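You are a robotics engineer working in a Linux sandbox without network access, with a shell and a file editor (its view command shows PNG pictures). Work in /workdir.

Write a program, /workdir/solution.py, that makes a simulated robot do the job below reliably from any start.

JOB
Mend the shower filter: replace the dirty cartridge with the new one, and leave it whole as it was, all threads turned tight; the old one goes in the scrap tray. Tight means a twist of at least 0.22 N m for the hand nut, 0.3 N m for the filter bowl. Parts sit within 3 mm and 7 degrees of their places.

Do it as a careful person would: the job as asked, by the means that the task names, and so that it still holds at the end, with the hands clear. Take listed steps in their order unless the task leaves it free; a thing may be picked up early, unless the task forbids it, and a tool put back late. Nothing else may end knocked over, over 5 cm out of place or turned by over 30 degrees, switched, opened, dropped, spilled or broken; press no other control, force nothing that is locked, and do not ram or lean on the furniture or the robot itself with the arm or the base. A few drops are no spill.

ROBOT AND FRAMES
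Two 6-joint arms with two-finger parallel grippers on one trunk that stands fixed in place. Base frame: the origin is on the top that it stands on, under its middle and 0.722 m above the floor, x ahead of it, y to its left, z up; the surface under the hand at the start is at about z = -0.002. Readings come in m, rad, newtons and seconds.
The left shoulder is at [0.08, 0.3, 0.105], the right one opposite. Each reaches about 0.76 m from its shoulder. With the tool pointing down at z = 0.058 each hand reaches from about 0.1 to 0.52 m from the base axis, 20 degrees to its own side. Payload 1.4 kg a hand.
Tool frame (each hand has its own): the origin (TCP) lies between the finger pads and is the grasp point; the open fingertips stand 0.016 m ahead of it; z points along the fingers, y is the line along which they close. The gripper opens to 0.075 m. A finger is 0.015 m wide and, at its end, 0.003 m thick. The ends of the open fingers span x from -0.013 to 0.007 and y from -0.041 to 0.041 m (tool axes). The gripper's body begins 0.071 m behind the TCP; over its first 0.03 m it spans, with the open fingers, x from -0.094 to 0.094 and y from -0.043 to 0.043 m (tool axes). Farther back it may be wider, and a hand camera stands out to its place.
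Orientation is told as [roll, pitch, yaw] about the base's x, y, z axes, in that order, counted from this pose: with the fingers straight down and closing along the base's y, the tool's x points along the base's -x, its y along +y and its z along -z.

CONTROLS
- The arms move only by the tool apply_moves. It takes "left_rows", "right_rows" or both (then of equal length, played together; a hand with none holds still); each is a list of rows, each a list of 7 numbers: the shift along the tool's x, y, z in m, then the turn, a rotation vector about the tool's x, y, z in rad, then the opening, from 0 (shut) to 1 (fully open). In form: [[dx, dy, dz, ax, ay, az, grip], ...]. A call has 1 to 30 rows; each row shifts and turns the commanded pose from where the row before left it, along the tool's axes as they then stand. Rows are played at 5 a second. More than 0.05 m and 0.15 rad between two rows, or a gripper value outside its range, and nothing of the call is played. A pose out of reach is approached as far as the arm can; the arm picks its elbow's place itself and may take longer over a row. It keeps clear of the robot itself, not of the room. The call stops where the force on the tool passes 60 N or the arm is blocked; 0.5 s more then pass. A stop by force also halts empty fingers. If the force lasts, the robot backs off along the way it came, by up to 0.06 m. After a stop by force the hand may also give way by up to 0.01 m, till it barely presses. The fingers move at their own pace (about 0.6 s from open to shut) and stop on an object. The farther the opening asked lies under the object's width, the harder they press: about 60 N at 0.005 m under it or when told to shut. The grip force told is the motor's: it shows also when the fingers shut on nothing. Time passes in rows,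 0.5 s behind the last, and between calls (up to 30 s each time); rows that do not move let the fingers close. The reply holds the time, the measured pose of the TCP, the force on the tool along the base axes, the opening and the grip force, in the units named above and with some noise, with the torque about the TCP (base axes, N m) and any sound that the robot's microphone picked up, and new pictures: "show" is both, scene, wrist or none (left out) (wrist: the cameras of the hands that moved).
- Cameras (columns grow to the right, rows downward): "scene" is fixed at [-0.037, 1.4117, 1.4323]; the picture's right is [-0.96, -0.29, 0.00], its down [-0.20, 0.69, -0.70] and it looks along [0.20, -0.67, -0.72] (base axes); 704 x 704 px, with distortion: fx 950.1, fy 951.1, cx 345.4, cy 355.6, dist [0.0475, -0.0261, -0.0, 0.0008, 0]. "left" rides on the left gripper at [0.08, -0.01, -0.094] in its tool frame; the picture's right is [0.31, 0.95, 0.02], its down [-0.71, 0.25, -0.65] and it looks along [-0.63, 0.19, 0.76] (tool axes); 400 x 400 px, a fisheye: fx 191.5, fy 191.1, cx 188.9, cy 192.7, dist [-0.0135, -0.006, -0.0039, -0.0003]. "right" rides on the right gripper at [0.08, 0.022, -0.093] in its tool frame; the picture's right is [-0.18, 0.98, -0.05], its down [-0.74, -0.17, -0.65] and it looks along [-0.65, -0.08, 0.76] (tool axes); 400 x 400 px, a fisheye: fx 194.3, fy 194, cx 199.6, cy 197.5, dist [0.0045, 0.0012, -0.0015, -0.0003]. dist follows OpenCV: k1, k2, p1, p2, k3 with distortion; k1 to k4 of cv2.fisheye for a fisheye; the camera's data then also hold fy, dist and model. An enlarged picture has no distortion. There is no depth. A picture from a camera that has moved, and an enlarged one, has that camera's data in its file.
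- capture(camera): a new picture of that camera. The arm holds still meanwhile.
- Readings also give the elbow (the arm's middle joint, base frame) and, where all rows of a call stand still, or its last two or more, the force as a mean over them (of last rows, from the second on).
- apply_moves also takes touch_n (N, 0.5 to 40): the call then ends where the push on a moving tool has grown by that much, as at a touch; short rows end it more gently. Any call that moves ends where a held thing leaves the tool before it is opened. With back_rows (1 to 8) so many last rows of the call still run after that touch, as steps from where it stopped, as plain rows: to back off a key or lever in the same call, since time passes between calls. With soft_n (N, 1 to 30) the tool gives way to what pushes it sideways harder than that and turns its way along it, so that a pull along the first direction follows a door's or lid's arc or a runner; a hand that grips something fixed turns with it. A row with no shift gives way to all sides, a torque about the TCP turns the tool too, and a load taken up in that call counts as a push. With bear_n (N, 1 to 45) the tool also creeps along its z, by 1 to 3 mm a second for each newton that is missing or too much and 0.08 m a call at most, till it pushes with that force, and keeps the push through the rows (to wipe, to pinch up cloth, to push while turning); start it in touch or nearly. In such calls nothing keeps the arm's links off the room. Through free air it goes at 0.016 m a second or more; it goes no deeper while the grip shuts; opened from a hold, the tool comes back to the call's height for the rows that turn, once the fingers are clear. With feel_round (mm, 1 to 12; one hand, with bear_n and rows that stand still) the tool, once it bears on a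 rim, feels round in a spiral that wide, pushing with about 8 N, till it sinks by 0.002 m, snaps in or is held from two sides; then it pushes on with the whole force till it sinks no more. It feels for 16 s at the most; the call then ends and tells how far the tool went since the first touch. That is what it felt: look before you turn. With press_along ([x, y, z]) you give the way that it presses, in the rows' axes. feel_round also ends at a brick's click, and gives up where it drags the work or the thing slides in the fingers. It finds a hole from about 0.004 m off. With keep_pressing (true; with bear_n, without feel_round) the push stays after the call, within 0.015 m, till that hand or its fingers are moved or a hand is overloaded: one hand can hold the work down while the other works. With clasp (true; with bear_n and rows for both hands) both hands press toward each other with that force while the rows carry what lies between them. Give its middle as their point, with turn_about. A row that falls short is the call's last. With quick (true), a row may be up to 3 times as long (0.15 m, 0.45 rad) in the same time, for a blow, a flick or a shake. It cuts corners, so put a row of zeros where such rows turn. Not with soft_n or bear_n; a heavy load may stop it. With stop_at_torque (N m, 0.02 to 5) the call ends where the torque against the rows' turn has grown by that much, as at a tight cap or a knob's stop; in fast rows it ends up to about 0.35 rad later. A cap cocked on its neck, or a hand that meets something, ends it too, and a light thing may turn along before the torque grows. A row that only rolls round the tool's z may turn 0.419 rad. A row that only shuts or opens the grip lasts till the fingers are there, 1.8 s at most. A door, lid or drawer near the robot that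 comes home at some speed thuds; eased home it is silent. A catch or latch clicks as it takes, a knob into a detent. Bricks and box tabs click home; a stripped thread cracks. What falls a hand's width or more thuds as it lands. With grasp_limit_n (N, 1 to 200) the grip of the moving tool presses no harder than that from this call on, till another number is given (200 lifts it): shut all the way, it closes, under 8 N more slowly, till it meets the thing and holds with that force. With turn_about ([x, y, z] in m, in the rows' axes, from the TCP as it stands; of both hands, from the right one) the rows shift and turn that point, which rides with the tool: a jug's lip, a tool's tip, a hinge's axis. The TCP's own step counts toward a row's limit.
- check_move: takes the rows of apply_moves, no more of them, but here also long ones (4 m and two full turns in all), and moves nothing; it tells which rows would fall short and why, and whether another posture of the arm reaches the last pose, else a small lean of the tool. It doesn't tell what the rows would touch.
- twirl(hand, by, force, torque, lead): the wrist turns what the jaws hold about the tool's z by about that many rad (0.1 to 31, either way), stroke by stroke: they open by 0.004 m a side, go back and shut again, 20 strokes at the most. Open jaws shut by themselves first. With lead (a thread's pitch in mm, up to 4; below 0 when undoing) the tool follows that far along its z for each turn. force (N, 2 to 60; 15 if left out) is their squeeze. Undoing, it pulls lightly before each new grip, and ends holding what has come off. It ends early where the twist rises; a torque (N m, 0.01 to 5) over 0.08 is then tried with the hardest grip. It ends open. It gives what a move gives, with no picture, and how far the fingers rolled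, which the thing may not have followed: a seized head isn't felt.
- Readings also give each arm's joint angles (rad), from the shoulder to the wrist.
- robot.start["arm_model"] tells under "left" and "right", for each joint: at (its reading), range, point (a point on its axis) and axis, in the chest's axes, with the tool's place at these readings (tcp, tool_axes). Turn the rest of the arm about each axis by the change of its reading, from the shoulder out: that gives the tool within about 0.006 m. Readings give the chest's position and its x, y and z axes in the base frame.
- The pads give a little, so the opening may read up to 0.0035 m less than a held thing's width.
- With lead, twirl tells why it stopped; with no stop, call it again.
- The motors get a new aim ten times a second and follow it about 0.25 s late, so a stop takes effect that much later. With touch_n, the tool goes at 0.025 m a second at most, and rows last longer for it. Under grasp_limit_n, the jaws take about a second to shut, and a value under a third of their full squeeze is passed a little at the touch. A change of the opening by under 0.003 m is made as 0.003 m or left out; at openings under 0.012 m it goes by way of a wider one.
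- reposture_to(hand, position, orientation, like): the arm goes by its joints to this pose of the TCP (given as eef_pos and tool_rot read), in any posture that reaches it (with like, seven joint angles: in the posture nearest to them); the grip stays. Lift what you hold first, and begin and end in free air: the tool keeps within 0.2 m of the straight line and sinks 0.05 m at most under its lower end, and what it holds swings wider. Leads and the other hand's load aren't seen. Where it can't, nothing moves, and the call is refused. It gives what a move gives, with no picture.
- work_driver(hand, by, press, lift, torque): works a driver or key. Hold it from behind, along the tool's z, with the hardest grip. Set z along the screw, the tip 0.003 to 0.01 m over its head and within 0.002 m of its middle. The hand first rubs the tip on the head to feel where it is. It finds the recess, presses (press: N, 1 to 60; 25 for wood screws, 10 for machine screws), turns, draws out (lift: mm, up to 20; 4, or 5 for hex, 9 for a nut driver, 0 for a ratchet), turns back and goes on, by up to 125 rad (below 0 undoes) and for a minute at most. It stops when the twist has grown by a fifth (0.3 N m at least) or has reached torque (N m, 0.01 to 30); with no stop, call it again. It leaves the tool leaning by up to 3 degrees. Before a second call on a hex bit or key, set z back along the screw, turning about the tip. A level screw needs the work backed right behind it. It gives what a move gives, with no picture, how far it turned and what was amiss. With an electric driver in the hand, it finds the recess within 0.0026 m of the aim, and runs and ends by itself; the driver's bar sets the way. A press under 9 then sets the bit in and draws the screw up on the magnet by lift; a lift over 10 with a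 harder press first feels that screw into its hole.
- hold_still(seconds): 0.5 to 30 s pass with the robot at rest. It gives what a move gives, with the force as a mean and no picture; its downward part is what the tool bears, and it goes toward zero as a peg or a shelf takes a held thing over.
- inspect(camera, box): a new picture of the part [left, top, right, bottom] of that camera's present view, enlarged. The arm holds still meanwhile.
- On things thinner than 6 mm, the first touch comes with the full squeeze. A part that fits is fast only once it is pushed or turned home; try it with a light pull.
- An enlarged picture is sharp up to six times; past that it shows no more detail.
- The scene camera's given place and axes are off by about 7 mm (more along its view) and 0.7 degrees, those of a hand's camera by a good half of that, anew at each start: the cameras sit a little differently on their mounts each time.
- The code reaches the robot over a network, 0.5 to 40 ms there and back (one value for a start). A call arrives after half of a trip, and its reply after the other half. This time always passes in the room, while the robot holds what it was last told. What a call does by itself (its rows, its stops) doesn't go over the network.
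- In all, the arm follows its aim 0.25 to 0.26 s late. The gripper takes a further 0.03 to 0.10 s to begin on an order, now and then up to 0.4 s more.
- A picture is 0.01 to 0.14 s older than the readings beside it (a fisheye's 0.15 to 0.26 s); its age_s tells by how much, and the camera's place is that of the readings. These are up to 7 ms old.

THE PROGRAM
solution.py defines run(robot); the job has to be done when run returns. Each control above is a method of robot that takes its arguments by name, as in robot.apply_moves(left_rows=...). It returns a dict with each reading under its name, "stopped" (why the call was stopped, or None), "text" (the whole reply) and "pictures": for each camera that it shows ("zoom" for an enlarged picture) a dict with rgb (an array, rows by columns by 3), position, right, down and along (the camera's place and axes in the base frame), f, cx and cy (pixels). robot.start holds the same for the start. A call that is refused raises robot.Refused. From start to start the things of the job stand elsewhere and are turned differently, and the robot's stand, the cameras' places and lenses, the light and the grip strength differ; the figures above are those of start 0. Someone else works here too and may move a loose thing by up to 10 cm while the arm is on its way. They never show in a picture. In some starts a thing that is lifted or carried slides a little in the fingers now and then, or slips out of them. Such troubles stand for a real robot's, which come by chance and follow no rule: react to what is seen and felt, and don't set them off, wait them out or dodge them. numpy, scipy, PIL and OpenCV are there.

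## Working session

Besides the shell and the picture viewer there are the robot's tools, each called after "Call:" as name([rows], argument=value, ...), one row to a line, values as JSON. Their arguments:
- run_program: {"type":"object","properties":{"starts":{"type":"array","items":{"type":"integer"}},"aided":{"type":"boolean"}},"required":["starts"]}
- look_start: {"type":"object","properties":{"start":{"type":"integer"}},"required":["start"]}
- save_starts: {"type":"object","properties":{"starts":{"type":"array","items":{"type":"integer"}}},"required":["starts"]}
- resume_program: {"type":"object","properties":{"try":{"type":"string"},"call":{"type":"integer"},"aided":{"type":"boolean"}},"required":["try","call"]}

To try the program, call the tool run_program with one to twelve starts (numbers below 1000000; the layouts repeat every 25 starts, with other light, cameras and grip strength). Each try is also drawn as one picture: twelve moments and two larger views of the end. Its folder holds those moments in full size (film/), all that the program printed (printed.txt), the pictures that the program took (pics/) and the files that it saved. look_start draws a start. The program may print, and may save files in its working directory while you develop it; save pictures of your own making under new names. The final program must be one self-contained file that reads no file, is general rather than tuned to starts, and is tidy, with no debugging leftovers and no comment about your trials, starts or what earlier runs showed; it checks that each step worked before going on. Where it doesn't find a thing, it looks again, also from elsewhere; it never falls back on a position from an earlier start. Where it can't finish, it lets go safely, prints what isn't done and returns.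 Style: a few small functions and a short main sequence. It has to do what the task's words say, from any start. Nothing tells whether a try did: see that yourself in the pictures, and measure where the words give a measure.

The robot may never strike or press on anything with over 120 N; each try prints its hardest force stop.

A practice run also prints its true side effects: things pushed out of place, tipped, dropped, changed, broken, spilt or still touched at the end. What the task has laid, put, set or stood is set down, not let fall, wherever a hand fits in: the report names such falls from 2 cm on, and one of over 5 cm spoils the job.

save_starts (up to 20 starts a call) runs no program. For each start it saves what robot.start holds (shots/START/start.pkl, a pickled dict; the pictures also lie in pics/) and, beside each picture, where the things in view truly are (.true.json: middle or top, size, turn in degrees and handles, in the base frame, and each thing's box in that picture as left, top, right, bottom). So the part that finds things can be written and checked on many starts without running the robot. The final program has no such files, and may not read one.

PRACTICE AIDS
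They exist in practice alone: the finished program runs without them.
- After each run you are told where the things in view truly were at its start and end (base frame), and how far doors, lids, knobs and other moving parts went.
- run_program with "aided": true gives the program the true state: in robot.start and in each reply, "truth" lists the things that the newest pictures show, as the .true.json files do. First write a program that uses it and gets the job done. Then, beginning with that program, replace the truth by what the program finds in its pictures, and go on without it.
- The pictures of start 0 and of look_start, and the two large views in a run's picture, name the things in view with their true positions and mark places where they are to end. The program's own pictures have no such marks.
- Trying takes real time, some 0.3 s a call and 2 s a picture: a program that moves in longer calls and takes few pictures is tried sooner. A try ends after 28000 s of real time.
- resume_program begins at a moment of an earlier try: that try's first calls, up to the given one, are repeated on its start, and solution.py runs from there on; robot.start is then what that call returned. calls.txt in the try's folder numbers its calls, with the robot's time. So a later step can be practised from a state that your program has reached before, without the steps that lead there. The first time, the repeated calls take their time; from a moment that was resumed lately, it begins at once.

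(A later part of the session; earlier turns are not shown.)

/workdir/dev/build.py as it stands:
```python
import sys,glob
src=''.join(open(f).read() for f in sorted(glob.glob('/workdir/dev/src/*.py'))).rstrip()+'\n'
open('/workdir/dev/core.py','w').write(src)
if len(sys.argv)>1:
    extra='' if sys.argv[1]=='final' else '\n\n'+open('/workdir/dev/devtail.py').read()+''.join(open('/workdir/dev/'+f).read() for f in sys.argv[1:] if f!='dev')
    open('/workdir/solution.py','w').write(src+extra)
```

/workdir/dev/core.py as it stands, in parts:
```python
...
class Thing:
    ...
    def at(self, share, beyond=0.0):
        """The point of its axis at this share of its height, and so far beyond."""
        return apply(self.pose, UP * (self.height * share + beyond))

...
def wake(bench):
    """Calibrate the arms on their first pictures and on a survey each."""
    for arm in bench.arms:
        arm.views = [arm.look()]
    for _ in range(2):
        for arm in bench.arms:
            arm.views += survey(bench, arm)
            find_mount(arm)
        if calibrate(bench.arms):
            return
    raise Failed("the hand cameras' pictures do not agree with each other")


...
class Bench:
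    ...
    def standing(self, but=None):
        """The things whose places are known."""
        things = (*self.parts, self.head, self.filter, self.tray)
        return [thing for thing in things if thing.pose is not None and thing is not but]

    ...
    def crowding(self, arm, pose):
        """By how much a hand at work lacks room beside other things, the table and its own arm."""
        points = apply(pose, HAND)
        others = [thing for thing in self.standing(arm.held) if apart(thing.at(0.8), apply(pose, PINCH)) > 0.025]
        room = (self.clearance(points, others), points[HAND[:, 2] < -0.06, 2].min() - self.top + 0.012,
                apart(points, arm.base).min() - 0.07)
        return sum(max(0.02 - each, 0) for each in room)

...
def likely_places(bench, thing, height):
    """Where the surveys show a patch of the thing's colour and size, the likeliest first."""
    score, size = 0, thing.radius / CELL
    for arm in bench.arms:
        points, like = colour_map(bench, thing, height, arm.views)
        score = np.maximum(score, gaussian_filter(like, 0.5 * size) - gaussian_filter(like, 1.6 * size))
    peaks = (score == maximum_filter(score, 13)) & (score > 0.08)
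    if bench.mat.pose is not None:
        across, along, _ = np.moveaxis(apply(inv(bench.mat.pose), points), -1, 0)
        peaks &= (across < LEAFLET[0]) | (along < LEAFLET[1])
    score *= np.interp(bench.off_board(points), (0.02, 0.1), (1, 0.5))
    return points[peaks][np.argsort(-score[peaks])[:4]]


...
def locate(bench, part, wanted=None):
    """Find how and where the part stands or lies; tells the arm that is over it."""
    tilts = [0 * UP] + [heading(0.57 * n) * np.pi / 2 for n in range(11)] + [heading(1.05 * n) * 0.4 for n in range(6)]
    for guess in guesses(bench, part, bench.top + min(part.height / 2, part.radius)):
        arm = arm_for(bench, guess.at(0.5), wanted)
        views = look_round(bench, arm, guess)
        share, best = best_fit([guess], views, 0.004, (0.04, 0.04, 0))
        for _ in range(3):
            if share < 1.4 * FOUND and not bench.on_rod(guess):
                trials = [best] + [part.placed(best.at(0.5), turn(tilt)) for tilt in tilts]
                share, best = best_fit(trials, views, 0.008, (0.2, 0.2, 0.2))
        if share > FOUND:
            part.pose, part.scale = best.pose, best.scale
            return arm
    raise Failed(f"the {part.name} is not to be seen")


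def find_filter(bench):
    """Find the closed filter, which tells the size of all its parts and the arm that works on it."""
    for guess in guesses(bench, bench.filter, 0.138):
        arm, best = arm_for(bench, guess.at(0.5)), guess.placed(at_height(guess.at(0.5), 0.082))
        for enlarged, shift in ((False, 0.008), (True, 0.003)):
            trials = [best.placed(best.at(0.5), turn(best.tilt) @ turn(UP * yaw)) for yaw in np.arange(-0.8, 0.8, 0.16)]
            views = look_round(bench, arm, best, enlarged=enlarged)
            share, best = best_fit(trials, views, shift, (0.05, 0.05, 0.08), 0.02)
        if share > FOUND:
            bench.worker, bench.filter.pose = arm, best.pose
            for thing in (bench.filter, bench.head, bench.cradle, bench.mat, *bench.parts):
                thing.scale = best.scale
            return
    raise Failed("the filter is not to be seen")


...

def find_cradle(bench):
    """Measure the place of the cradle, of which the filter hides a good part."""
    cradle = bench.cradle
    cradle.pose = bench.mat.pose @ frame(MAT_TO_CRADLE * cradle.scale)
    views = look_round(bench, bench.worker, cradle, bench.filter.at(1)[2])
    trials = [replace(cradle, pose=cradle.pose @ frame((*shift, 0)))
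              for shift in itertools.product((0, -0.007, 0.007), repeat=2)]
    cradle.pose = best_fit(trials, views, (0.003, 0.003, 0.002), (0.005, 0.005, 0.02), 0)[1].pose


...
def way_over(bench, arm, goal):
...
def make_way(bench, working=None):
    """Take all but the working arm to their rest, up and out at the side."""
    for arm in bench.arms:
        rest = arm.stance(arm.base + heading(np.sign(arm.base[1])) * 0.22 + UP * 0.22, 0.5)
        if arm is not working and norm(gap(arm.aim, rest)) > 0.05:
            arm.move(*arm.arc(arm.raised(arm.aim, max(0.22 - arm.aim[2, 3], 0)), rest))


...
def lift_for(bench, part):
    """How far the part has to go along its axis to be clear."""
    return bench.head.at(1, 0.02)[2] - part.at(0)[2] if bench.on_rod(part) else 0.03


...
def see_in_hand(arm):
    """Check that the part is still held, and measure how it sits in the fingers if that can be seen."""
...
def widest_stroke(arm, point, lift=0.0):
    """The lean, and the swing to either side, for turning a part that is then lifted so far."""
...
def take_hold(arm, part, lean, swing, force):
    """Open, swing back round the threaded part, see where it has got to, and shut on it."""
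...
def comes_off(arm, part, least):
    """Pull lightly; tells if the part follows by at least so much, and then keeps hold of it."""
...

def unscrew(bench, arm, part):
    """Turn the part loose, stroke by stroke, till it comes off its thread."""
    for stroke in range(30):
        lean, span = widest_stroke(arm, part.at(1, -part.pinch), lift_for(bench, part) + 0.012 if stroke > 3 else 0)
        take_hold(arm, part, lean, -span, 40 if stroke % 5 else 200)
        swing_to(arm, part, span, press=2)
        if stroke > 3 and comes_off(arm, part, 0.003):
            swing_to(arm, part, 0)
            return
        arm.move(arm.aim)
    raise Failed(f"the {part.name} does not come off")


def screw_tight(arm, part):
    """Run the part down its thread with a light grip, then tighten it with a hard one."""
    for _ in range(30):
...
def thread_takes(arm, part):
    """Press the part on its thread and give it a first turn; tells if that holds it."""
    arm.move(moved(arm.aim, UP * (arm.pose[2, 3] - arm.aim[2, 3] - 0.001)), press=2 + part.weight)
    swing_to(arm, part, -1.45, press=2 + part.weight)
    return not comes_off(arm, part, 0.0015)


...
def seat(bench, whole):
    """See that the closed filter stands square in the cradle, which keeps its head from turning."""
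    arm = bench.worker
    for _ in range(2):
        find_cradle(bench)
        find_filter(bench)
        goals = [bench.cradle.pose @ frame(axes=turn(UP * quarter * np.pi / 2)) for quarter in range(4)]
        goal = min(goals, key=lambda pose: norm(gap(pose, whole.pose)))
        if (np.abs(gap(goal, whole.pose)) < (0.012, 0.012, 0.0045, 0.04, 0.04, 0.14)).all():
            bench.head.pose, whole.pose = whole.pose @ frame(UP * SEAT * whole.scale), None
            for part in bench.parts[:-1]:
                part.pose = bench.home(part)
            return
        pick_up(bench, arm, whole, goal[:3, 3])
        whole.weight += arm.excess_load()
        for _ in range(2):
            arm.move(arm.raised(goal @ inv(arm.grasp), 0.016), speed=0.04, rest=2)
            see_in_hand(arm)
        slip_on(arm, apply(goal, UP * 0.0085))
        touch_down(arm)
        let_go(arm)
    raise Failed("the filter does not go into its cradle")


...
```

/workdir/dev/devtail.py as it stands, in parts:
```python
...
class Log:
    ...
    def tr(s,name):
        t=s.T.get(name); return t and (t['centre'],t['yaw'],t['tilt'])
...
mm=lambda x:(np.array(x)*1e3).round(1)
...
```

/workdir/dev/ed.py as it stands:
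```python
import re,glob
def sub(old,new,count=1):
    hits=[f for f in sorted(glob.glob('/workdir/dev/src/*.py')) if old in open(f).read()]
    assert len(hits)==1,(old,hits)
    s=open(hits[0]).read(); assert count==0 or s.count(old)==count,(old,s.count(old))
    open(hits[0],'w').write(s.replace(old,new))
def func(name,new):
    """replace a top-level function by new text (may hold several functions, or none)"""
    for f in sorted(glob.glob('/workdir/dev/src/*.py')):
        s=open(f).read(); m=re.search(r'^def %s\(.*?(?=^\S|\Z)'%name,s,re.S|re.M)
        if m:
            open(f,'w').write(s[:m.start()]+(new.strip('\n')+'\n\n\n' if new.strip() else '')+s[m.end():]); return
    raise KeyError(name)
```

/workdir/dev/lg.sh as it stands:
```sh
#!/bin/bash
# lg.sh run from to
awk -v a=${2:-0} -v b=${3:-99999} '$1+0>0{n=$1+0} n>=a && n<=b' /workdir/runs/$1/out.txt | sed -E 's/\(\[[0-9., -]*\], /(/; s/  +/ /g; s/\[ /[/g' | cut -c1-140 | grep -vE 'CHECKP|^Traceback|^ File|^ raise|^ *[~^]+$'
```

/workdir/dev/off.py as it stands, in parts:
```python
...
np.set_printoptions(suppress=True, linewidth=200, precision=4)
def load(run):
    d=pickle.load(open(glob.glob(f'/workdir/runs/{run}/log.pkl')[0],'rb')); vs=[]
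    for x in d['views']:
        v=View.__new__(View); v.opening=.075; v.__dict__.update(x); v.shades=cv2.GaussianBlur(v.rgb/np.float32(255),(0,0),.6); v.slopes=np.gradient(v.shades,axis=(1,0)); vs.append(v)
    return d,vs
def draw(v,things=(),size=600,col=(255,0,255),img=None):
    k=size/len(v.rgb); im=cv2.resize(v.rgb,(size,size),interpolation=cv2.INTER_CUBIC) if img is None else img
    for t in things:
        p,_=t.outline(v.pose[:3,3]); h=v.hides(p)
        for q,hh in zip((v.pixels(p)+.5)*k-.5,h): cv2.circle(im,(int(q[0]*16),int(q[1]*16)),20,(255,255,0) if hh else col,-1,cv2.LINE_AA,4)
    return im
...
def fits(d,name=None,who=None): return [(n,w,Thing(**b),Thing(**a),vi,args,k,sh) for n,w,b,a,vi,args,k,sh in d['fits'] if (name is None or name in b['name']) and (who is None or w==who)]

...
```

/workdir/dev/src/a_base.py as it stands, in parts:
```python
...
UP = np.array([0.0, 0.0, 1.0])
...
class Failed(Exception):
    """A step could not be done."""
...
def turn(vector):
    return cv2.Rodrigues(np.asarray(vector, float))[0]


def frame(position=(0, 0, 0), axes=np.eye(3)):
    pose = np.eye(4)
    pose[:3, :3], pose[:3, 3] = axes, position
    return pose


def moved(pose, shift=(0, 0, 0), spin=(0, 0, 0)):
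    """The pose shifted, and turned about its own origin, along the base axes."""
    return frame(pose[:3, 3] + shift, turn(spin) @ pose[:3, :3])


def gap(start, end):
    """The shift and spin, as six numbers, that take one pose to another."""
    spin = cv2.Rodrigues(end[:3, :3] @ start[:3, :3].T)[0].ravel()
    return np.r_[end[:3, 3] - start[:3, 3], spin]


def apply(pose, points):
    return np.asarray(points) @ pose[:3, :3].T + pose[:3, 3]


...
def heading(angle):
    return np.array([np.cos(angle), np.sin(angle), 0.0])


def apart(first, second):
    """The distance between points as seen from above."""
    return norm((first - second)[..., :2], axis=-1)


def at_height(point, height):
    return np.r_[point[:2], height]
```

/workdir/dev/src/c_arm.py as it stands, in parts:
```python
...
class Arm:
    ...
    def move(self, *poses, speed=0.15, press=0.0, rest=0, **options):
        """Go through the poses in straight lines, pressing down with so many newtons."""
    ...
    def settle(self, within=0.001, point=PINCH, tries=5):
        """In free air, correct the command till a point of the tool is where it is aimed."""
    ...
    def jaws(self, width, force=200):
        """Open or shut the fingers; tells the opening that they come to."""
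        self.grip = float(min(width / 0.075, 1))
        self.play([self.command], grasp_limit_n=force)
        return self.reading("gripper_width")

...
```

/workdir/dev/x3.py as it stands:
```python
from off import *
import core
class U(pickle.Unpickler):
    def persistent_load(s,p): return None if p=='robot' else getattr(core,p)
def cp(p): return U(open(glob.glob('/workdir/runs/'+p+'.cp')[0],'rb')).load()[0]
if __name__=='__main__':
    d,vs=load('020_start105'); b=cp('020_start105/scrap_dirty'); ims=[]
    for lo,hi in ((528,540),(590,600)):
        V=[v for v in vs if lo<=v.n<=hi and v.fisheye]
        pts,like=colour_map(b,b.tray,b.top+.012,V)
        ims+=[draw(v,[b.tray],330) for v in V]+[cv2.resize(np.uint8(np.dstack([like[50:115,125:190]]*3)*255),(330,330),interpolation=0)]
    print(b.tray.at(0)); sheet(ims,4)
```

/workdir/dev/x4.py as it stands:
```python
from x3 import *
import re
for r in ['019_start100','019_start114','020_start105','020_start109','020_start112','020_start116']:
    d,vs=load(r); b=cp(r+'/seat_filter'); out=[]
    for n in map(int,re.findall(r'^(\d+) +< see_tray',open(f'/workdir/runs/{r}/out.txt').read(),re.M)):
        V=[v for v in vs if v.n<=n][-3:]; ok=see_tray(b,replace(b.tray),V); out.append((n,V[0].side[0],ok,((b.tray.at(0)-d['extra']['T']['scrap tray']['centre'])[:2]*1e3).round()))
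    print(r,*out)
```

```bash
cd /workdir/dev; free -g | head -2; df -h /workdir | tail -1; python3 - <<'EOF'
s=open('off.py').read()
a=s.index('def load'); b=s.index('def draw')
s=s[:a]+'''class LV(View):
    def __getattr__(v,n):
        if n not in('shades','slopes'): raise AttributeError(n)
        v.shades=cv2.GaussianBlur(v.rgb/np.float32(255),(0,0),.6); v.slopes=np.gradient(v.shades,axis=(1,0)); return v.__dict__[n]
def load(run):
    d=pickle.load(open(glob.glob(f'/workdir/runs/{run}/log.pkl')[0],'rb')); vs=[]
    for x in d['views']:
        v=LV.__new__(LV); v.opening=.075; v.__dict__.update(x); vs.append(v)
    return d,vs
'''+s[b:]
open('off.py','w').write(s)
EOF
ls -la ../runs/020_start105/log.pkl; python3 x4.py | sed 's/array//g'
```

```text
               total        used        free      shared  buff/cache   available
Mem:               3           0           3           0           0           3
/dev/vda        252G  6.9G   75G   9% /
-rw-r--r-- 1 agent agent 179791289 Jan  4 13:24 ../runs/020_start105/log.pkl
019_start100 (110, 'l', True, ([-8., -1.]))
019_start114 (111, 'l', True, ([-6.,  1.]))
020_start105 (111, 'r', True, ([ 2., -2.])) (539, 'l', True, ([ 2., -5.])) (599, 'r', True, ([ 1., -2.])) (640, 'l', True, ([ 1., -4.]))
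020_start109 (110, 'l', True, ([-5., -8.]))
020_start112 (109, 'l', True, ([-2.,  5.]))
020_start116 (111, 'r', True, ([-4., -1.])) (603, 'r', True, ([-4., -1.])) (641, 'r', True, ([-4., -1.]))
```

```bash
cd /workdir/dev; cat > x5.py <<'EOF'
from x3 import *
for r in ['019_start100','019_start105','019_start114','020_start105','020_start109','020_start112','020_start116']:
    d,vs=load(r); T=d['extra']['T']; b=T.get('service board'); 
    s=max(b['size'])/.775 if b else 0
    print(r,f'true s {s:.3f}',T['filter head']['size'],T['filter bowl']['size'])
    F=fits(d); by={}
    for f in F:
        if f[1]=='best_fit' and f[3].name in('filter','cradle'):
            k=(f[0],f[3].name); by.setdefault(k,[]).append(f)
    o=[]
    for (n,name),fs in by.items():
        f=max(fs[1::2],key=lambda f:f[-1]); t=f[3]
        if not vs[f[4][0]].fisheye: o.append(f"{name[0]}{n}: z{t.at(0)[2]*1e3:.1f}"+(f" top{t.at(1)[2]*1e3:.1f} s{t.scale:.3f} t{np.degrees(norm(t.tilt)):.0f}" if name=='filter' else ''))
    print('  ',' | '.join(o[:10]))
EOF
python3 x5.py
```

```text
019_start100 true s 0.983 [0.089, 0.074, 0.113] [0.065, 0.065, 0.112]
   f100: z9.5 top152.3 s0.976 t0 | c131: z8.3 | f149: z10.0 top152.4 s0.974 t1
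019_start105 true s 1.032 [0.094, 0.078, 0.119] [0.068, 0.068, 0.118]
   f99: z13.1 top163.5 s1.028 t1 | c133: z11.6 | f151: z13.4 top163.5 s1.026 t0
019_start114 true s 0.988 [0.09, 0.075, 0.114] [0.065, 0.065, 0.113]
   f101: z10.9 top153.5 s0.979 t5 | c132: z7.7 | f150: z11.1 top153.6 s0.979 t5 | c185: z8.6 | f203: z12.5 top154.1 s0.972 t6 | c237: z9.4 | f255: z10.9 top153.3 s0.978 t6 | c295: z8.1 | f313: z11.0 top153.5 s0.979 t6
020_start105 true s 1.032 [0.094, 0.078, 0.119] [0.068, 0.068, 0.118]
   f99: z13.9 top163.7 s1.024 t0 | c133: z12.6 | f151: z14.9 top164.1 s1.020 t0
020_start109 true s 1.000 [0.091, 0.076, 0.115] [0.066, 0.066, 0.114]
   f100: z15.4 top160.4 s1.000 t8 | c131: z9.6 | f149: z16.1 top160.6 s0.996 t8 | f335: z14.5 top159.5 s0.996 t5 | c344: z9.8 | f362: z15.8 top159.9 s0.990 t6 | f549: z16.0 top160.3 s0.992 t6 | c558: z11.0 | f576: z14.8 top159.7 s0.996 t6 | f765: z16.9 top161.0 s0.991 t7
020_start112 true s 1.049 [0.095, 0.079, 0.121] [0.069, 0.069, 0.12]
   f99: z14.3 top164.7 s1.028 t1 | c131: z15.2 | f149: z10.5 top163.7 s1.047 t1 | c184: z11.2 | f202: z20.1 top171.7 s1.036 t1 | c220: z13.4 | f238: z18.1 top169.0 s1.041 t8 | c292: z12.7 | f310: z17.4 top167.6 s1.033 t6 | c444: z14.1
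020_start116 true s 0.978 [0.089, 0.074, 0.113] [0.064, 0.064, 0.112]
   f99: z4.0 top148.4 s0.987 t1 | c130: z4.9 | f148: z5.1 top148.9 s0.983 t1
```

```bash
cd /workdir/dev; cat > p8.py <<'EOF'
from ed import *
sub("""        find_cradle(bench)
        find_filter(bench)
""","""        find_filter(bench)
        find_cradle(bench)
""")
sub("""        if (np.abs(gap(goal, whole.pose)) < (0.012, 0.012, 0.0045, 0.04, 0.04, 0.14)).all():""",
"""        if (np.abs(gap(moved(goal, -UP * 0.002), whole.pose)) < (0.008, 0.008, 0.0058, 0.04, 0.04, 0.1)).all():""")
sub("apply(goal, UP * 0.0085)","apply(goal, UP * 0.0083)")
sub("""    for _ in range(2):
        find_filter(bench)""","""    for _ in range(3):
        find_filter(bench)""")
EOF
python3 p8.py; python3 build.py dev; python3 -c "import core"
```

```text
(no output)
```

Call:
run_program(starts=[109,114,103,115], aided=true)

```text
start 109: the program ran to its end; ended at 2252 s after 1581 calls; force stops 0; side effects: none; picture: runs/021_start109/film.png
truly, at the start (base frame, m): new cartridge middle [0.227, -0.202, 0.024], turned -71.0 degrees; spacer disc middle [0.35, 0.233, 0.084], turned -82.0 degrees; carbon block middle [0.348, 0.231, 0.104], turned -79.0 degrees; filter bowl middle [0.349, 0.232, 0.102], turned 83.0 degrees; dirty cartridge middle [0.353, 0.234, 0.062], turned -77.0 degrees; scrap tray top [0.367, 0.062, 0.01], turned -4.0 degrees; filter head middle [0.353, 0.234, 0.07], turned -66.0 degrees; blue dish middle [0.437, -0.388, 0.004], turned 88.0 degrees; folded yellow t-shirt middle [0.539, -0.231, 0.031], turned 83.0 degrees; cedar block middle [0.515, 0.235, 0.006], turned 102.0 degrees; folded red t-shirt middle [0.529, -0.222, 0.01], turned 81.0 degrees; linen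 tray middle [0.532, -0.227, 0.001], turned 82.0 degrees; service board middle [0.308, 0.147, 0.004], turned -98.0 degrees; scrap tray middle [0.367, 0.062, 0.017], turned -4.0 degrees; filter leaflet middle [0.613, 0.482, 0.128], turned -96.0 degrees; teal t-shirt middle [0.548, 0.03, 0.027], its own corners (two of the hem, then the upper outer ends) [[0.626, 0.029, -0.003], [0.564, 0.02, -0.004], [0.537, 0.124, -0.004], [0.602, -0.048, -0.004]], the middle of its top edge [0.474, 0.077, 0.001], 20% lying open
truly, at the end (base frame, m): new cartridge middle [0.318, 0.223, 0.056], turned 1.0 degrees; spacer disc middle [0.317, 0.223, 0.079], turned -137.0 degrees; carbon block middle [0.317, 0.222, 0.098], turned -44.0 degrees; filter bowl middle [0.318, 0.222, 0.096], turned -115.0 degrees; dirty cartridge middle [0.367, 0.064, 0.028], turned -130.0 degrees; scrap tray top [0.366, 0.062, 0.01], turned -4.0 degrees; blue dish middle [0.437, -0.388, 0.004], turned 88.0 degrees; filter head middle [0.318, 0.222, 0.064], turned -99.0 degrees; service board middle [0.308, 0.147, 0.004], turned -98.0 degrees

start 114: the program ran to its end; ended at 2181 s after 1565 calls; force stops 0; side effects: none; picture: runs/021_start114/film.png
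truly, at the start (base frame, m): new cartridge middle [0.225, -0.205, 0.022], turned -110.0 degrees; spacer disc middle [0.305, 0.265, 0.083], turned -98.0 degrees; carbon block middle [0.305, 0.267, 0.102], turned -98.0 degrees; hand nut middle [0.304, 0.269, 0.124], turned 15.0 degrees; filter bowl middle [0.304, 0.267, 0.1], turned -36.0 degrees; dirty cartridge middle [0.304, 0.264, 0.061], turned -99.0 degrees; scrap tray top [0.295, 0.051, 0.013], turned -113.0 degrees; filter head middle [0.304, 0.264, 0.068], turned -94.0 degrees; blue dish middle [0.5, -0.366, 0.006], turned 87.0 degrees; service board middle [0.3, 0.187, 0.006], turned -94.0 degrees; cedar block middle [0.553, 0.239, 0.008], turned 46.0 degrees; folded yellow t-shirt middle [0.56, -0.191, 0.033], turned 87.0 degrees; folded red t-shirt middle [0.55, -0.183, 0.012], turned 84.0 degrees; linen tray middle [0.553, -0.187, 0.003], turned 85.0 degrees; scrap tray middle [0.295, 0.051, 0.02], turned -113.0 degrees; teal t-shirt middle [0.553, 0.07, 0.029], its own corners (two of the hem, then the upper outer ends) [[0.631, 0.074, -0.001], [0.57, 0.061, -0.001], [0.537, 0.163, -0.002], [0.612, -0.005, -0.002]], the middle of its top edge [0.477, 0.112, 0.003], 20% lying open
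truly, at the end (base frame, m): new cartridge middle [0.304, 0.262, 0.058], turned -6.0 degrees; spacer disc middle [0.303, 0.261, 0.08], turned -81.0 degrees; carbon block middle [0.305, 0.262, 0.099], turned 6.0 degrees; hand nut middle [0.304, 0.261, 0.119], turned 19.0 degrees; filter bowl middle [0.304, 0.261, 0.097], turned -79.0 degrees; dirty cartridge middle [0.289, 0.053, 0.03], turned -138.0 degrees; scrap tray top [0.295, 0.052, 0.013], turned -113.0 degrees; filter head middle [0.304, 0.261, 0.065], turned -95.0 degrees; service board middle [0.299, 0.187, 0.006], turned -94.0 degrees; blue dish middle [0.5, -0.366, 0.006], turned 87.0 degrees; filter leaflet middle [0.58, 0.53, 0.13], turned -95.0 degrees

start 103: the program ran to its end; ended at 1672 s after 1092 calls; force stops 0; side effects: none; picture: runs/021_start103/film.png
truly, at the start (base frame, m): new cartridge middle [0.341, -0.523, 0.021], turned -95.0 degrees; spacer disc middle [0.277, -0.136, 0.078], turned -81.0 degrees; carbon block middle [0.277, -0.136, 0.099], turned -81.0 degrees; filter bowl middle [0.277, -0.136, 0.096], turned -81.0 degrees; dirty cartridge middle [0.277, -0.136, 0.055], turned -81.0 degrees; scrap tray top [0.354, -0.35, 0.006], turned -64.0 degrees; scrap tray middle [0.354, -0.35, 0.013], turned -64.0 degrees; service board middle [0.29, -0.214, 0.0], turned -81.0 degrees; teal t-shirt middle [0.554, -0.268, 0.023], its own corners (two of the hem, then the upper outer ends) [[0.629, -0.246, -0.008], [0.573, -0.273, -0.008], [0.517, -0.182, -0.008], [0.629, -0.327, -0.008]], the middle of its top edge [0.47, -0.245, -0.003], 20% lying open; filter leaflet middle [0.483, 0.182, 0.123], turned -82.0 degrees; filter head middle [0.277, -0.136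, 0.063], turned -81.0 degrees; cedar block middle [0.575, -0.072, 0.001], turned 142.0 degrees; folded red t-shirt middle [0.607, -0.511, 0.014], turned 99.0 degrees; folded yellow t-shirt middle [0.633, -0.516, 0.041], turned 101.0 degrees; linen tray middle [0.615, -0.519, -0.003], turned 99.0 degrees
truly, at the end (base frame, m): new cartridge middle [0.276, -0.136, 0.055], turned -18.0 degrees; spacer disc middle [0.277, -0.137, 0.078], turned 176.0 degrees; carbon block middle [0.276, -0.137, 0.099], turned 161.0 degrees; filter bowl middle [0.277, -0.136, 0.096], turned -88.0 degrees; dirty cartridge middle [0.352, -0.349, 0.025], turned -128.0 degrees; scrap tray top [0.353, -0.35, 0.006], turned -64.0 degrees; scrap tray middle [0.353, -0.35, 0.013], turned -64.0 degrees; service board middle [0.289, -0.215, 0.0], turned -81.0 degrees; filter head middle [0.277, -0.136, 0.063], turned -82.0 degrees; filter leaflet middle [0.483, 0.182, 0.123], turned -82.0 degrees
truly, parts that move: brown carton left bottom flap turns from 90 (shut) to 0 (open) degrees: 0 at the start, 0 to 0 on the way, 0 at the end; brown carton front bottom flap turns from 90 (shut) to 0 (open) degrees: 0 at the start, 0 to 0 on the way, 0 at the end

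start 115: the program ran to its end; ended at 2055 s after 1441 calls; force stops 0; side effects: none; picture: runs/021_start115/film.png
truly, at the start (base frame, m): 
truly, at the end (base frame, m): new cartridge middle [0.303, 0.066, 0.057], turned 150.0 degrees; spacer disc middle [0.303, 0.066, 0.079], turned -172.0 degrees; carbon block middle [0.304, 0.066, 0.098], turned -117.0 degrees; hand nut middle [0.303, 0.066, 0.118], turned -75.0 degrees; filter bowl middle [0.303, 0.066, 0.096], turned -98.0 degrees; dirty cartridge middle [0.329, -0.252, 0.03], turned -28.0 degrees; scrap tray top [0.331, -0.252, 0.012], turned 39.0 degrees; scrap tray middle [0.331, -0.252, 0.019], turned 39.0 degrees; filter leaflet middle [0.549, 0.354, 0.129], turned -91.0 degrees; blue dish middle [0.521, -0.54, 0.005], turned 89.0 degrees
```

```bash
cd /workdir/dev; cat > sm.sh <<'EOF'
#!/bin/bash
for d in /workdir/runs/$1_start*; do echo "== $(basename $d)"; awk '$1+0>0{n=$1} /Trying|not mended|is mended|SOUND|real time|Error|Interrupt$/ || (/STOP/ && !/torque grew/){print n, $0}' $d/out.txt | sed -E 's/; the commanded pose.*//; s/  +/ /g' | cut -c1-120; done
EOF
chmod +x sm.sh; ./sm.sh 021
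```

```text
== 021_start103
1091 The filter is mended and the dirty cartridge is in the scrap tray.
1091 real time 2209 cpu 68 sim 1672.1
== 021_start109
294 Trying again, as the filter does not go on.
1435 STOP call 1436 stopped in row 6 (left hand): the held thing left the tool
1435 SOUND call 1436 ['heard: thud']
1435 Trying again, as the left arm was stopped in row 6 (left hand): the held thing left the tool
1580 The filter is mended and the dirty cartridge is in the scrap tray.
1580 real time 3207 cpu 116 sim 2251.7
== 021_start114
299 Trying again, as the filter does not go on.
1564 The filter is mended and the dirty cartridge is in the scrap tray.
1564 real time 3168 cpu 102 sim 2180.7
== 021_start115
1440 The filter is mended and the dirty cartridge is in the scrap tray.
1440 real time 2701 cpu 70 sim 2055.5
```

```bash
cd /workdir/dev; cp -r src src_r021; for s in 109 114; do ./lg.sh 021_start$s 150 470 | grep -E "slip_on|best9|touch_down" | sed -E 's/ w [0-9.]+ Tz [-0-9.]+//; s/slip_on sw//' | head -24; done; for s in 103 109 114 115; do echo $s; grep -E "< thread_takes" ../runs/021_start$s/out.txt | sed -E 's/\(\[[0-9., -]*\], /(/; s/  +/ /g; s/< thread_takes//' | cut -c1-100; done
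```

```text
160 t273 > slip_on left [0.314 0.215 0.018]
167 -0.50 z 158.3 lag [1.2 -0.6 -5.3 -2.4] (-97.0, 0) foot [-0.1 0. -0.7]
177 -0.50 z 158.0 lag [0.5 0.5 -5. 2.3] (-97.0, 1) foot [-0.3 -0.1 -1. ]
186 -0.50 z 158.7 lag [1.2 -0.3 -5.7 -2. ] (-97.0, 0) foot [0.2 -0.9 -0.3]
196 -0.51 z 158.1 lag [1.5 -0.2 -5.1 1.8] (-97.0, 1) foot [1.1 1. -0.9]
203 -0.50 z 158.8 lag [1.4 -0.7 -5.8 0.5] (-97.0, 0) foot [-0.4 0.2 -0.2]
213 -0.50 z 158.5 lag [0.7 -0.4 -5.5 0.9] (-97.0, 0) foot [1.7 -0.8 -0.5]
223 -0.51 z 158.6 lag [1.4 0. -5.6 2.3] (-97.0, 0) foot [-0.4 0.9 -0.4]
231 -0.50 z 158.6 lag [1.2 -0.1 -5.6 7.6] (-98.0, 0) foot [-0.4 -1.4 -0.4]
241 -0.51 z 158.4 lag [1.8 -0.4 -5.4 2.2] (-97.0, 1) foot [1.9 0.6 -0.6]
251 -0.50 z 158.7 lag [0.3 -1.2 -5.6 -1.9] (-97.0, 0) foot [-1. 1.7 -0.4]
261 -0.50 z 158.8 lag [0.7 -1.2 -5.7 2.9] (-97.0, 0) foot [1.3 -1.1 -0.3]
271 -0.51 z 158.1 lag [1. 0. -5. -1.] (-97.0, 1) foot [1.1 1.8 -1. ]
281 -0.50 z 158.9 lag [0.8 -0.5 -5.8 2.7] (-97.0, 1) foot [-1.2 -0.5 -0.2]
291 -0.50 z 158.8 lag [1.5 -0.2 -5.6 5. ] (-97.0, 0) foot [2. -0.7 -0.4]
316 < touch_down left z 159.7 lag [2.3 -1. -1.8 3.5] (-69.0, 1)
357 fit best9 cradle 0.42 at [313.1 215. 10.4] d [-3.1 -2.3 2.6] tilt [-0.1 0.8 -8.3] s0.992
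368 t479 > slip_on left [0.313 0.215 0.019]
375 -0.49 z 157.0 lag [-0.3 -1.9 -4.6 2.7] (-98.0, 1) foot [2. 3. -1.4]
385 -0.49 z 157.2 lag [1. -0.6 -4.8 0.3] (-97.0, 1) foot [-0.3 0.9 -1.2]
393 -0.49 z 157.4 lag [1.5 -0.7 -4.9 -1.4] (-97.0, 1) foot [-0. -0.1 -1. ]
403 -0.50 z 157.1 lag [1.9 -0.5 -4.6 -3.8] (-97.0, 1) foot [-0.2 1.3 -1.4]
413 -0.49 z 157.6 lag [1.9 -1.3 -5.1 -5.6] (-97.0, 1) foot [-1.7 1. -0.9]
423 -0.49 z 157.3 lag [1.9 -0.3 -4.8 4.9] (-98.0, 1) foot [0.4 -0.6 -1.2]
150 fit best9 cradle 0.42 at [298.4 265.9 6.2] d [-2. -2. 2.2] tilt [0.3 0.5 -3.9] s0.978
161 t269 > slip_on left [0.298 0.266 0.015]
166 0.05 z 151.4 lag [-1. 0.3 -4.8 -3. ] (-93.0, 1) foot [4.1 -1.1 -1.1]
176 0.05 z 150.7 lag [-0.9 0.4 -4.1 -0.2] (-93.0, 1) foot [3.4 -0.5 -1.9]
186 0.05 z 151.6 lag [-1.5 0.6 -5. -5.2] (-93.0, 1) foot [5. -2.3 -1. ]
196 0.04 z 150.9 lag [-0.9 0.7 -4.1 -0.6] (-93.0, 1) foot [4.8 -0.8 -1.8]
206 0.05 z 150.9 lag [-0.6 -0.3 -4.2 -0.9] (-93.0, 1) foot [2.4 -0.3 -1.8]
216 0.05 z 151.4 lag [-0.8 0.1 -4.7 -0.4] (-93.0, 0) foot [5.1 -1.6 -1.3]
226 0.04 z 151.0 lag [-1.1 0.6 -4.3 2.4] (-93.0, 1) foot [4. 0.2 -1.7]
236 0.05 z 151.7 lag [-1.8 0.5 -5. 3.5] (-93.0, 0) foot [4.1 -2.4 -1. ]
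246 0.04 z 151.0 lag [-2. 0.1 -4.3 0.1] (-93.0, 0) foot [6.6 0. -1.7]
256 0.05 z 150.8 lag [-0.8 -0.4 -4.1 -3.2] (-93.0, 0) foot [2.1 0.4 -1.9]
266 0.05 z 151.7 lag [-1.3 0.4 -4.9 -2.8] (-93.0, 0) foot [5.1 -2.7 -1.1]
276 0.04 z 150.8 lag [-0.1 -0. -4. 1.5] (-93.0, 1) foot [4.1 1.3 -2. ]
286 0.05 z 151.7 lag [-1.7 -0.2 -5. -0.8] (-93.0, 0) foot [2.6 -1.2 -1. ]
296 0.05 z 151.2 lag [-1.1 0.1 -4.4 -1.3] (-93.0, 0) foot [6.2 -1.5 -1.6]
321 < touch_down left z 150.8 lag [-0.6 -0. -3.5 -2.4] (-95.0, 1)
362 fit best9 cradle 0.44 at [298.1 265.7 6.3] d [-2.2 -1.7 2.2] tilt [0.2 0.5 -4. ] s0.980
373 t468 > slip_on left [0.298 0.266 0.015]
380 0.03 z 152.2 lag [-0.5 -0.3 -4.5 0.1] (-93.0, 0) foot [2.9 -0.2 -1.5]
390 0.03 z 152.3 lag [-0.7 0.3 -4.5 0.2] (-93.0, 1) foot [3.2 -0.3 -1.5]
400 0.04 z 152.4 lag [-1.1 0.6 -4.6 0.2] (-93.0, 0) foot [3.7 -1.7 -1.4]
410 0.03 z 151.9 lag [-0.4 0.7 -4. 2.3] (-93.0, 0) foot [3.8 -0.2 -2. ]
420 0.04 z 151.7 lag [-1.3 -0.8 -3.8 -2. ] (-93.0, 0) foot [2.9 0.3 -2.2]
103
815  right hand nut True z 132.6 lag [-1. -0.3 -1. 6.4] w 26.5 Tz -0.02 (-82.0, 0)
1013  right filter bowl True z 158.2 lag [ 2.1 0.2 2. -7. ] w 33.8 Tz 0.01 (-82.0, 0)
109
1248  left hand nut True z 130.5 lag [-0.3 0.3 -1.1 -4.3] w 24.6 Tz -0.01 (-98.0, 0)
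1489  left filter bowl True z 156.2 lag [ -2.1 -1.7 1. -15.7] w 31.9 Tz 0.08 (-99.0, 0)
114
1241  left hand nut True z 125.8 lag [-0.5 1.1 -1.6 2.5] w 23.6 Tz 0.02 (-95.0, 0)
1456  left filter bowl True z 150.3 lag [1.3 0.6 0.2 1.3] w 31.8 Tz 0.0 (-95.0, 0)
115
1138  left hand nut True z 125.4 lag [-1.1 0.3 -1.1 -3.3] w 25.0 Tz 0.04 (-91.0, 0)
1342  left filter bowl True z 149.1 lag [ 1. -2.9 1.1 -7.6] w 31.7 Tz 0.03 (-91.0, 0)
```

View /workdir/runs/021_start109/film.png

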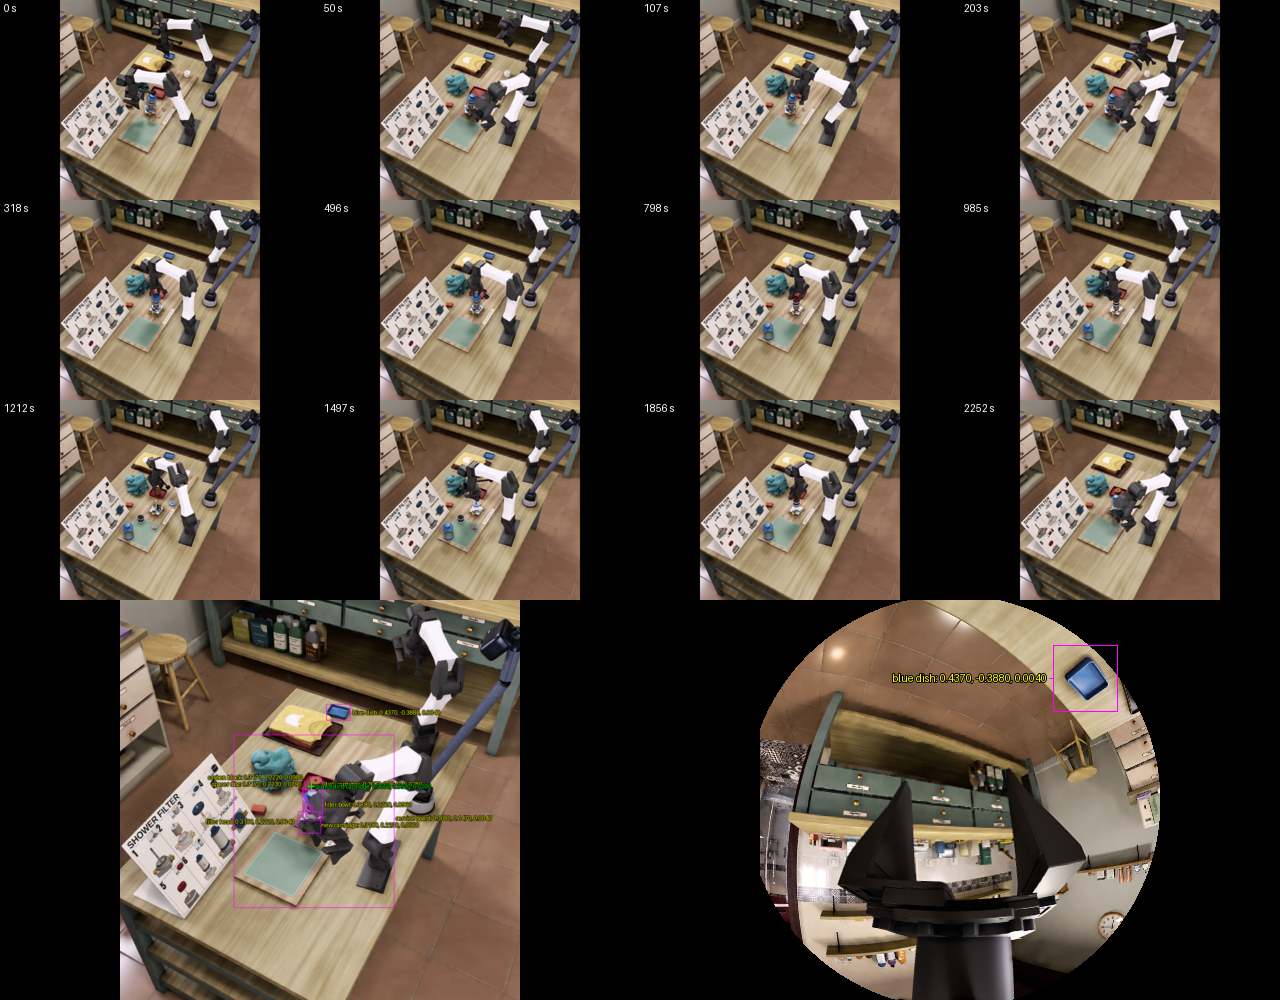

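```bash
cd /workdir/dev; for s in 109 114; do ./lg.sh 021_start$s 425 600 | grep -B3 -m1 -E "touch_down" | sed -E 's/ w [0-9.]+ Tz [-0-9.]+//; s/slip_on sw//'; done; ./lg.sh 021_start109 1428 1500 | grep -v best19 | cut -c1-125 | head -36
```

```text
466 fit see_in_hand filter 0.54 at [311.8 216. 98. ] d [-0. -0. -0.] tilt [0.2 0.8 -8. ] s0.992 err [-2.2 -7. 20. ] 1
473 -0.49 z 152.1 lag [-0.7 -0.3 0.4 -0.1] (-97.0, 1) foot [1.3 -0.9 -6.4]
474 fit see_in_hand filter 0.54 at [315. 213.9 84.7] d [-0.5 0.1 -0.1] tilt [0.2 1.3 -8.3] s0.992 err [-4. -7.1 19.7] 1
479 < touch_down left z 151.9 lag [0.2 -1.2 -2.3 -1.3] (-97.0, 1)
461 fit see_in_hand filter 0.61 at [302.6 265.5 95.5] d [0. -0. -0.1] tilt [-0. 0.2 -3.2] s0.980 err [-5.4 4.5 12.5] 0
468 0.03 z 146.5 lag [-1.5 0.4 1.4 1. ] (-93.0, 0) foot [0.2 0.2 -7.4]
469 fit see_in_hand filter 0.61 at [299.2 265.9 78.9] d [-0. 0. 0.] tilt [0. 0.7 -3.3] s0.980 err [-5.8 4.9 12.9] 0
474 < touch_down left z 146.0 lag [0.4 -0.1 -1. 0.1] (-93.0, 0)
1428 fit pick_up filter bowl 0.59 at [405.4 469.2 62.8] d [0.1 0.1 0.1] tilt [-0.1 0.5] s0.995 err [-1.6 -7.8 -1.2] 0
1433 < shut_on left filter bowl 39.4 z 112.7 lag [-0.9 -0.4 1.9 0.9] w 32.5 Tz 0.03 (-99.0, 0)
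1435 fit see_in_hand filter bowl 0.59 at [406. 470.1 94.8] d [-0.1 -0. -0.2] tilt [0.3 -0. ] s0.995 err [-1. -7.9 -1.2] 0
 STOP call 1436 stopped in row 6 (left hand): the held thing left the tool; the commanded pose is now the measured one
 SOUND call 1436 ['heard: thud']
Trying again, as the left arm was stopped in row 6 (left hand): the held thing left the tool; the commanded pose is now the m
<run_path>.Failed: the left arm was stopped in row 6 (left hand): the held thing left the tool; the commanded pose is now the
1436 t2001 > recover
1439 t2004 > install filter bowl
1439 t2004 > locate filter bowl
1448 fit best1 filter bowl 0.16 at [407.7 428.6 61.9] d [-4.2 -1.6 -2.2] tilt [0.5 -0.9] s0.994 err [4.7 -38.4 -2.1] 0
1448 t2018 > locate hand nut
1457 fit best1 hand nut 0.69 at [314.7 215.6 121.6] d [-0.2 -0.1 0.1] tilt [-0.3 1. ] s1.005 err [-3.3 -6.4 2.6] 0
1457 t2041 > pick_up left filter bowl [0.314 0.216 0.042] [0.315 0.216 0.154]
1460 fit pick_up filter bowl 0.59 at [401.3 459. 63.4] d [-0.2 -0.2 -0.6] tilt [0. 0.3] s0.991 err [-1.7 -8. -0.6] 0
1465 < shut_on left filter bowl 39.4 z 115.9 lag [0. 0.1 -0.2 1.7] w 31.9 Tz 0.0 (-99.0, 0)
1467 fit see_in_hand filter bowl 0.58 at [403.7 460.3 93.5] d [0.4 0. 0.1] tilt [0.5 -0.3] s0.991 err [-1.3 -6.7 0.5] 0
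1470 fit see_in_hand filter bowl 0.56 at [316.5 212.7 213.6] d [-0. -0. 0.2] tilt [-0.5 -0.5] s0.991 err [-1.5 -5.3 2.6] 0
1473 fit see_in_hand filter bowl 0.59 at [314.3 213.2 202.7] d [-0.1 0.1 0.1] tilt [-0.3 -0.2] s0.991 err [-2.7 -5.8 2.7] 0
1477 t2066 > slip_on left [0.314 0.216 0.051]
1483 slip_on sw0.60 z 158.8 lag [0.2 0.5 -2.3 -0.7] w 31.9 Tz -0.01 (-99.0, 0) foot [1.3 -0.9 -0.6]
1484 fit see_in_hand filter bowl 0.48 at [314.7 214.7 106.6] d [-0.1 -0.1 -0.2] tilt [-0.2 -0.5] s0.991 err [-4.3 -6.3 1.6] 1
1485 thread_takes sw0.60 z 157.3 lag [1.8 -0. 0.4 -1. ] w 31.9 Tz -0.07 (-99.0, 0)
1486 swing_to sw-1.44 z 156.0 lag [-1.3 -1.3 1.2 -18.2] w 31.9 Tz 0.07 (-99.0, 1)
1488 comes_off sw-1.44 z 156.4 lag [-0.9 -1.2 5.4 -15.5] w 31.9 Tz 0.04 (-99.0, 1)
1489 < comes_off left filter bowl 0.0 False z 156.2 lag [-2.1 -1.7 1. -15.7] w 31.9 Tz 0.08 (-99.0, 0)
1489 < thread_takes left filter bowl True z 156.2 lag [-2.1 -1.7 1. -15.7] w 31.9 Tz 0.08 (-99.0, 0)
1489 t2082 > screw_tight left filter bowl
1493 fit take_hold filter bowl 0.48 at [313.8 215.3 103.1] d [1.4 0.1 -1.1] tilt [0.1 0.5] s0.991 err [-4.2 -6.7 2.1] 0
1495 < shut_on left filter bowl 12 z 154.2 lag [-0.3 -0.2 0.5 -2.8] w 32.5 Tz -0.04 (-99.0, 0)
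1496 swing_to sw-1.45 z 152.5 lag [-0.3 -0.7 1.3 -8.9] w 32.5 Tz 0.04 (-99.0, 0)
```

```bash
cd /workdir/dev; cat > p9.py <<'EOF'
from ed import *
func("swing_to",'''
def swung(arm, part, angle, pitch=0.0):
    """The aim turned about the part's axis, along a thread of that pitch."""
    axis = frame(part.at(1))
    return axis @ frame(UP * pitch * angle / (2 * np.pi), turn(UP * angle)) @ inv(axis) @ arm.aim


def swing_to(arm, part, end, press=0.0, **options):
    """Swing the hand round the part as far as it reaches; tells if a torque ended it."""
    angles = np.linspace(0, end - arm.swing, int(abs(end - arm.swing) / 0.105) + 2)[1:]
    poses = [swung(arm, part, angle, part.pitch if press else 0) for angle in angles]
    return arm.move(*itertools.takewhile(arm.reaches, poses), press=press, **options)
''')
func("unscrew",'''
def unscrew(bench, arm, part):
    """Try if the part is loose already; if not, turn it stroke by stroke till it comes off its thread."""
    for stroke in range(30):
        lift = 0 if stroke in (1, 2, 3) else lift_for(bench, part) + 0.012
        lean, span = widest_stroke(arm, part.at(1, -part.pinch), lift)
        take_hold(arm, part, lean, -span if stroke else 0, 200 if stroke % 5 == 1 else 40)
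        if stroke:
            swing_to(arm, part, span, press=2)
        if lift and comes_off(arm, part, 0.003):
            swing_to(arm, part, 0)
            return
        arm.move(arm.aim)
    raise Failed(f"the {part.name} does not come off")
''')
func("slip_on",'''
def sinks_in(arm, part, mouth):
    """Tells if the pressed part goes down past the mouth, with a wiggle if need be."""
    if part.at(0)[2] > mouth[2] - 0.0045:
        wiggle = [swung(arm, part, 0.045 * np.sin(phase)) for phase in np.linspace(0, 2 * np.pi, 17)]
        arm.move(*wiggle, press=1.5 + min(part.weight, 2))
    return part.at(0)[2] < mouth[2] - 0.0045


def slip_on(arm, mouth):
    """Lower the held part onto the mouth, at places in a spiral round it, till it goes on."""
    part, drift = arm.held, np.zeros(3)

    def foot_at(point):
        return moved(arm.aim, point - (arm.aim @ arm.grasp)[:3, 3])

    for attempt in range(14):
        place = mouth - drift + heading(2.4 * attempt) * 0.0006 * np.sqrt(attempt)
        arm.move(foot_at(place + UP * 0.005), speed=0.03)
        if part.pitch:
            swing_to(arm, part, 0.6)
            arm.move(foot_at(place + UP * 0.004), speed=0.03)
        arm.settle(0.0005, arm.grasp[:3, 3], 4)
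        arm.move(foot_at(place - UP * (0.003 if part.pitch else 0.006)), speed=0.015)
        arm.move(arm.aim, press=1.5 + min(part.weight, 2))
        see_in_hand(arm)
        drift = (drift + at_height(part.at(0) - place, 0)) / 2
        if thread_takes(arm, part) if part.pitch else sinks_in(arm, part, mouth):
            return
        arm.move(foot_at(place + UP * 0.008), speed=0.03, rest=1)
        see_in_hand(arm)
    raise Failed(f"the {part.name} does not go on")
''')
sub("""    return points[peaks][np.argsort(-score[peaks])[:4]]""","""    for other in bench.standing(thing):
        score *= np.where(apart(points, other.at(0.5)) < other.radius, 0.5, 1)
    return points[peaks][np.argsort(-score[peaks])[:6]]""")
EOF
python3 p9.py; cat > e11.py <<'EOF'
# emulate drops: first carry of each step
DROP=dict(on=False,rng=None,which=None)
_persist2=persist
def persist(bench,step,part):
    if DROP['rng'] is None: DROP['rng']=np.random.default_rng(int(os.getcwd().split('start')[-1]))
    DROP['on']=step.__name__!='seat' and (part is not bench.bowl or step.__name__=='install')
    return _persist2(bench,step,part)
_travel=travel
def travel(bench,arm,goal):
    if DROP['on'] and arm.held:
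        DROP['on']=False; make_way(bench,arm); way=way_over(bench,arm,goal); k=DROP['rng'].integers(1,len(way)+1)
        arm.move(*way[:k]); print(R[0].n,'DROP',arm.held.name,mm(arm.held.at(0)),k,len(way)); arm.jaws(0.075); arm.jaws(0.01)
        raise Failed('dropped')
    return _travel(bench,arm,goal)
_likely=likely_places
def likely_places(bench,thing,h):
    p=_likely(bench,thing,h); print(R[0].n,'LIKELY',thing.name,R[0].tr(thing.name),(p[:,:2]*1e3).round().astype(int).tolist()); return p
_grip=best_grip
def best_grip(bench,arm,part,goals):
    p=_grip(bench,arm,part,goals); print(R[0].n,f'GRIP down {np.degrees(np.arccos(-p[2,2])):.0f} crowd {bench.crowding(arm,p)*1e3:.0f}'); return p
TROUBLES[1]=25
EOF
python3 build.py e11.py; python3 -c "import core"
```

```text
(no output)
```

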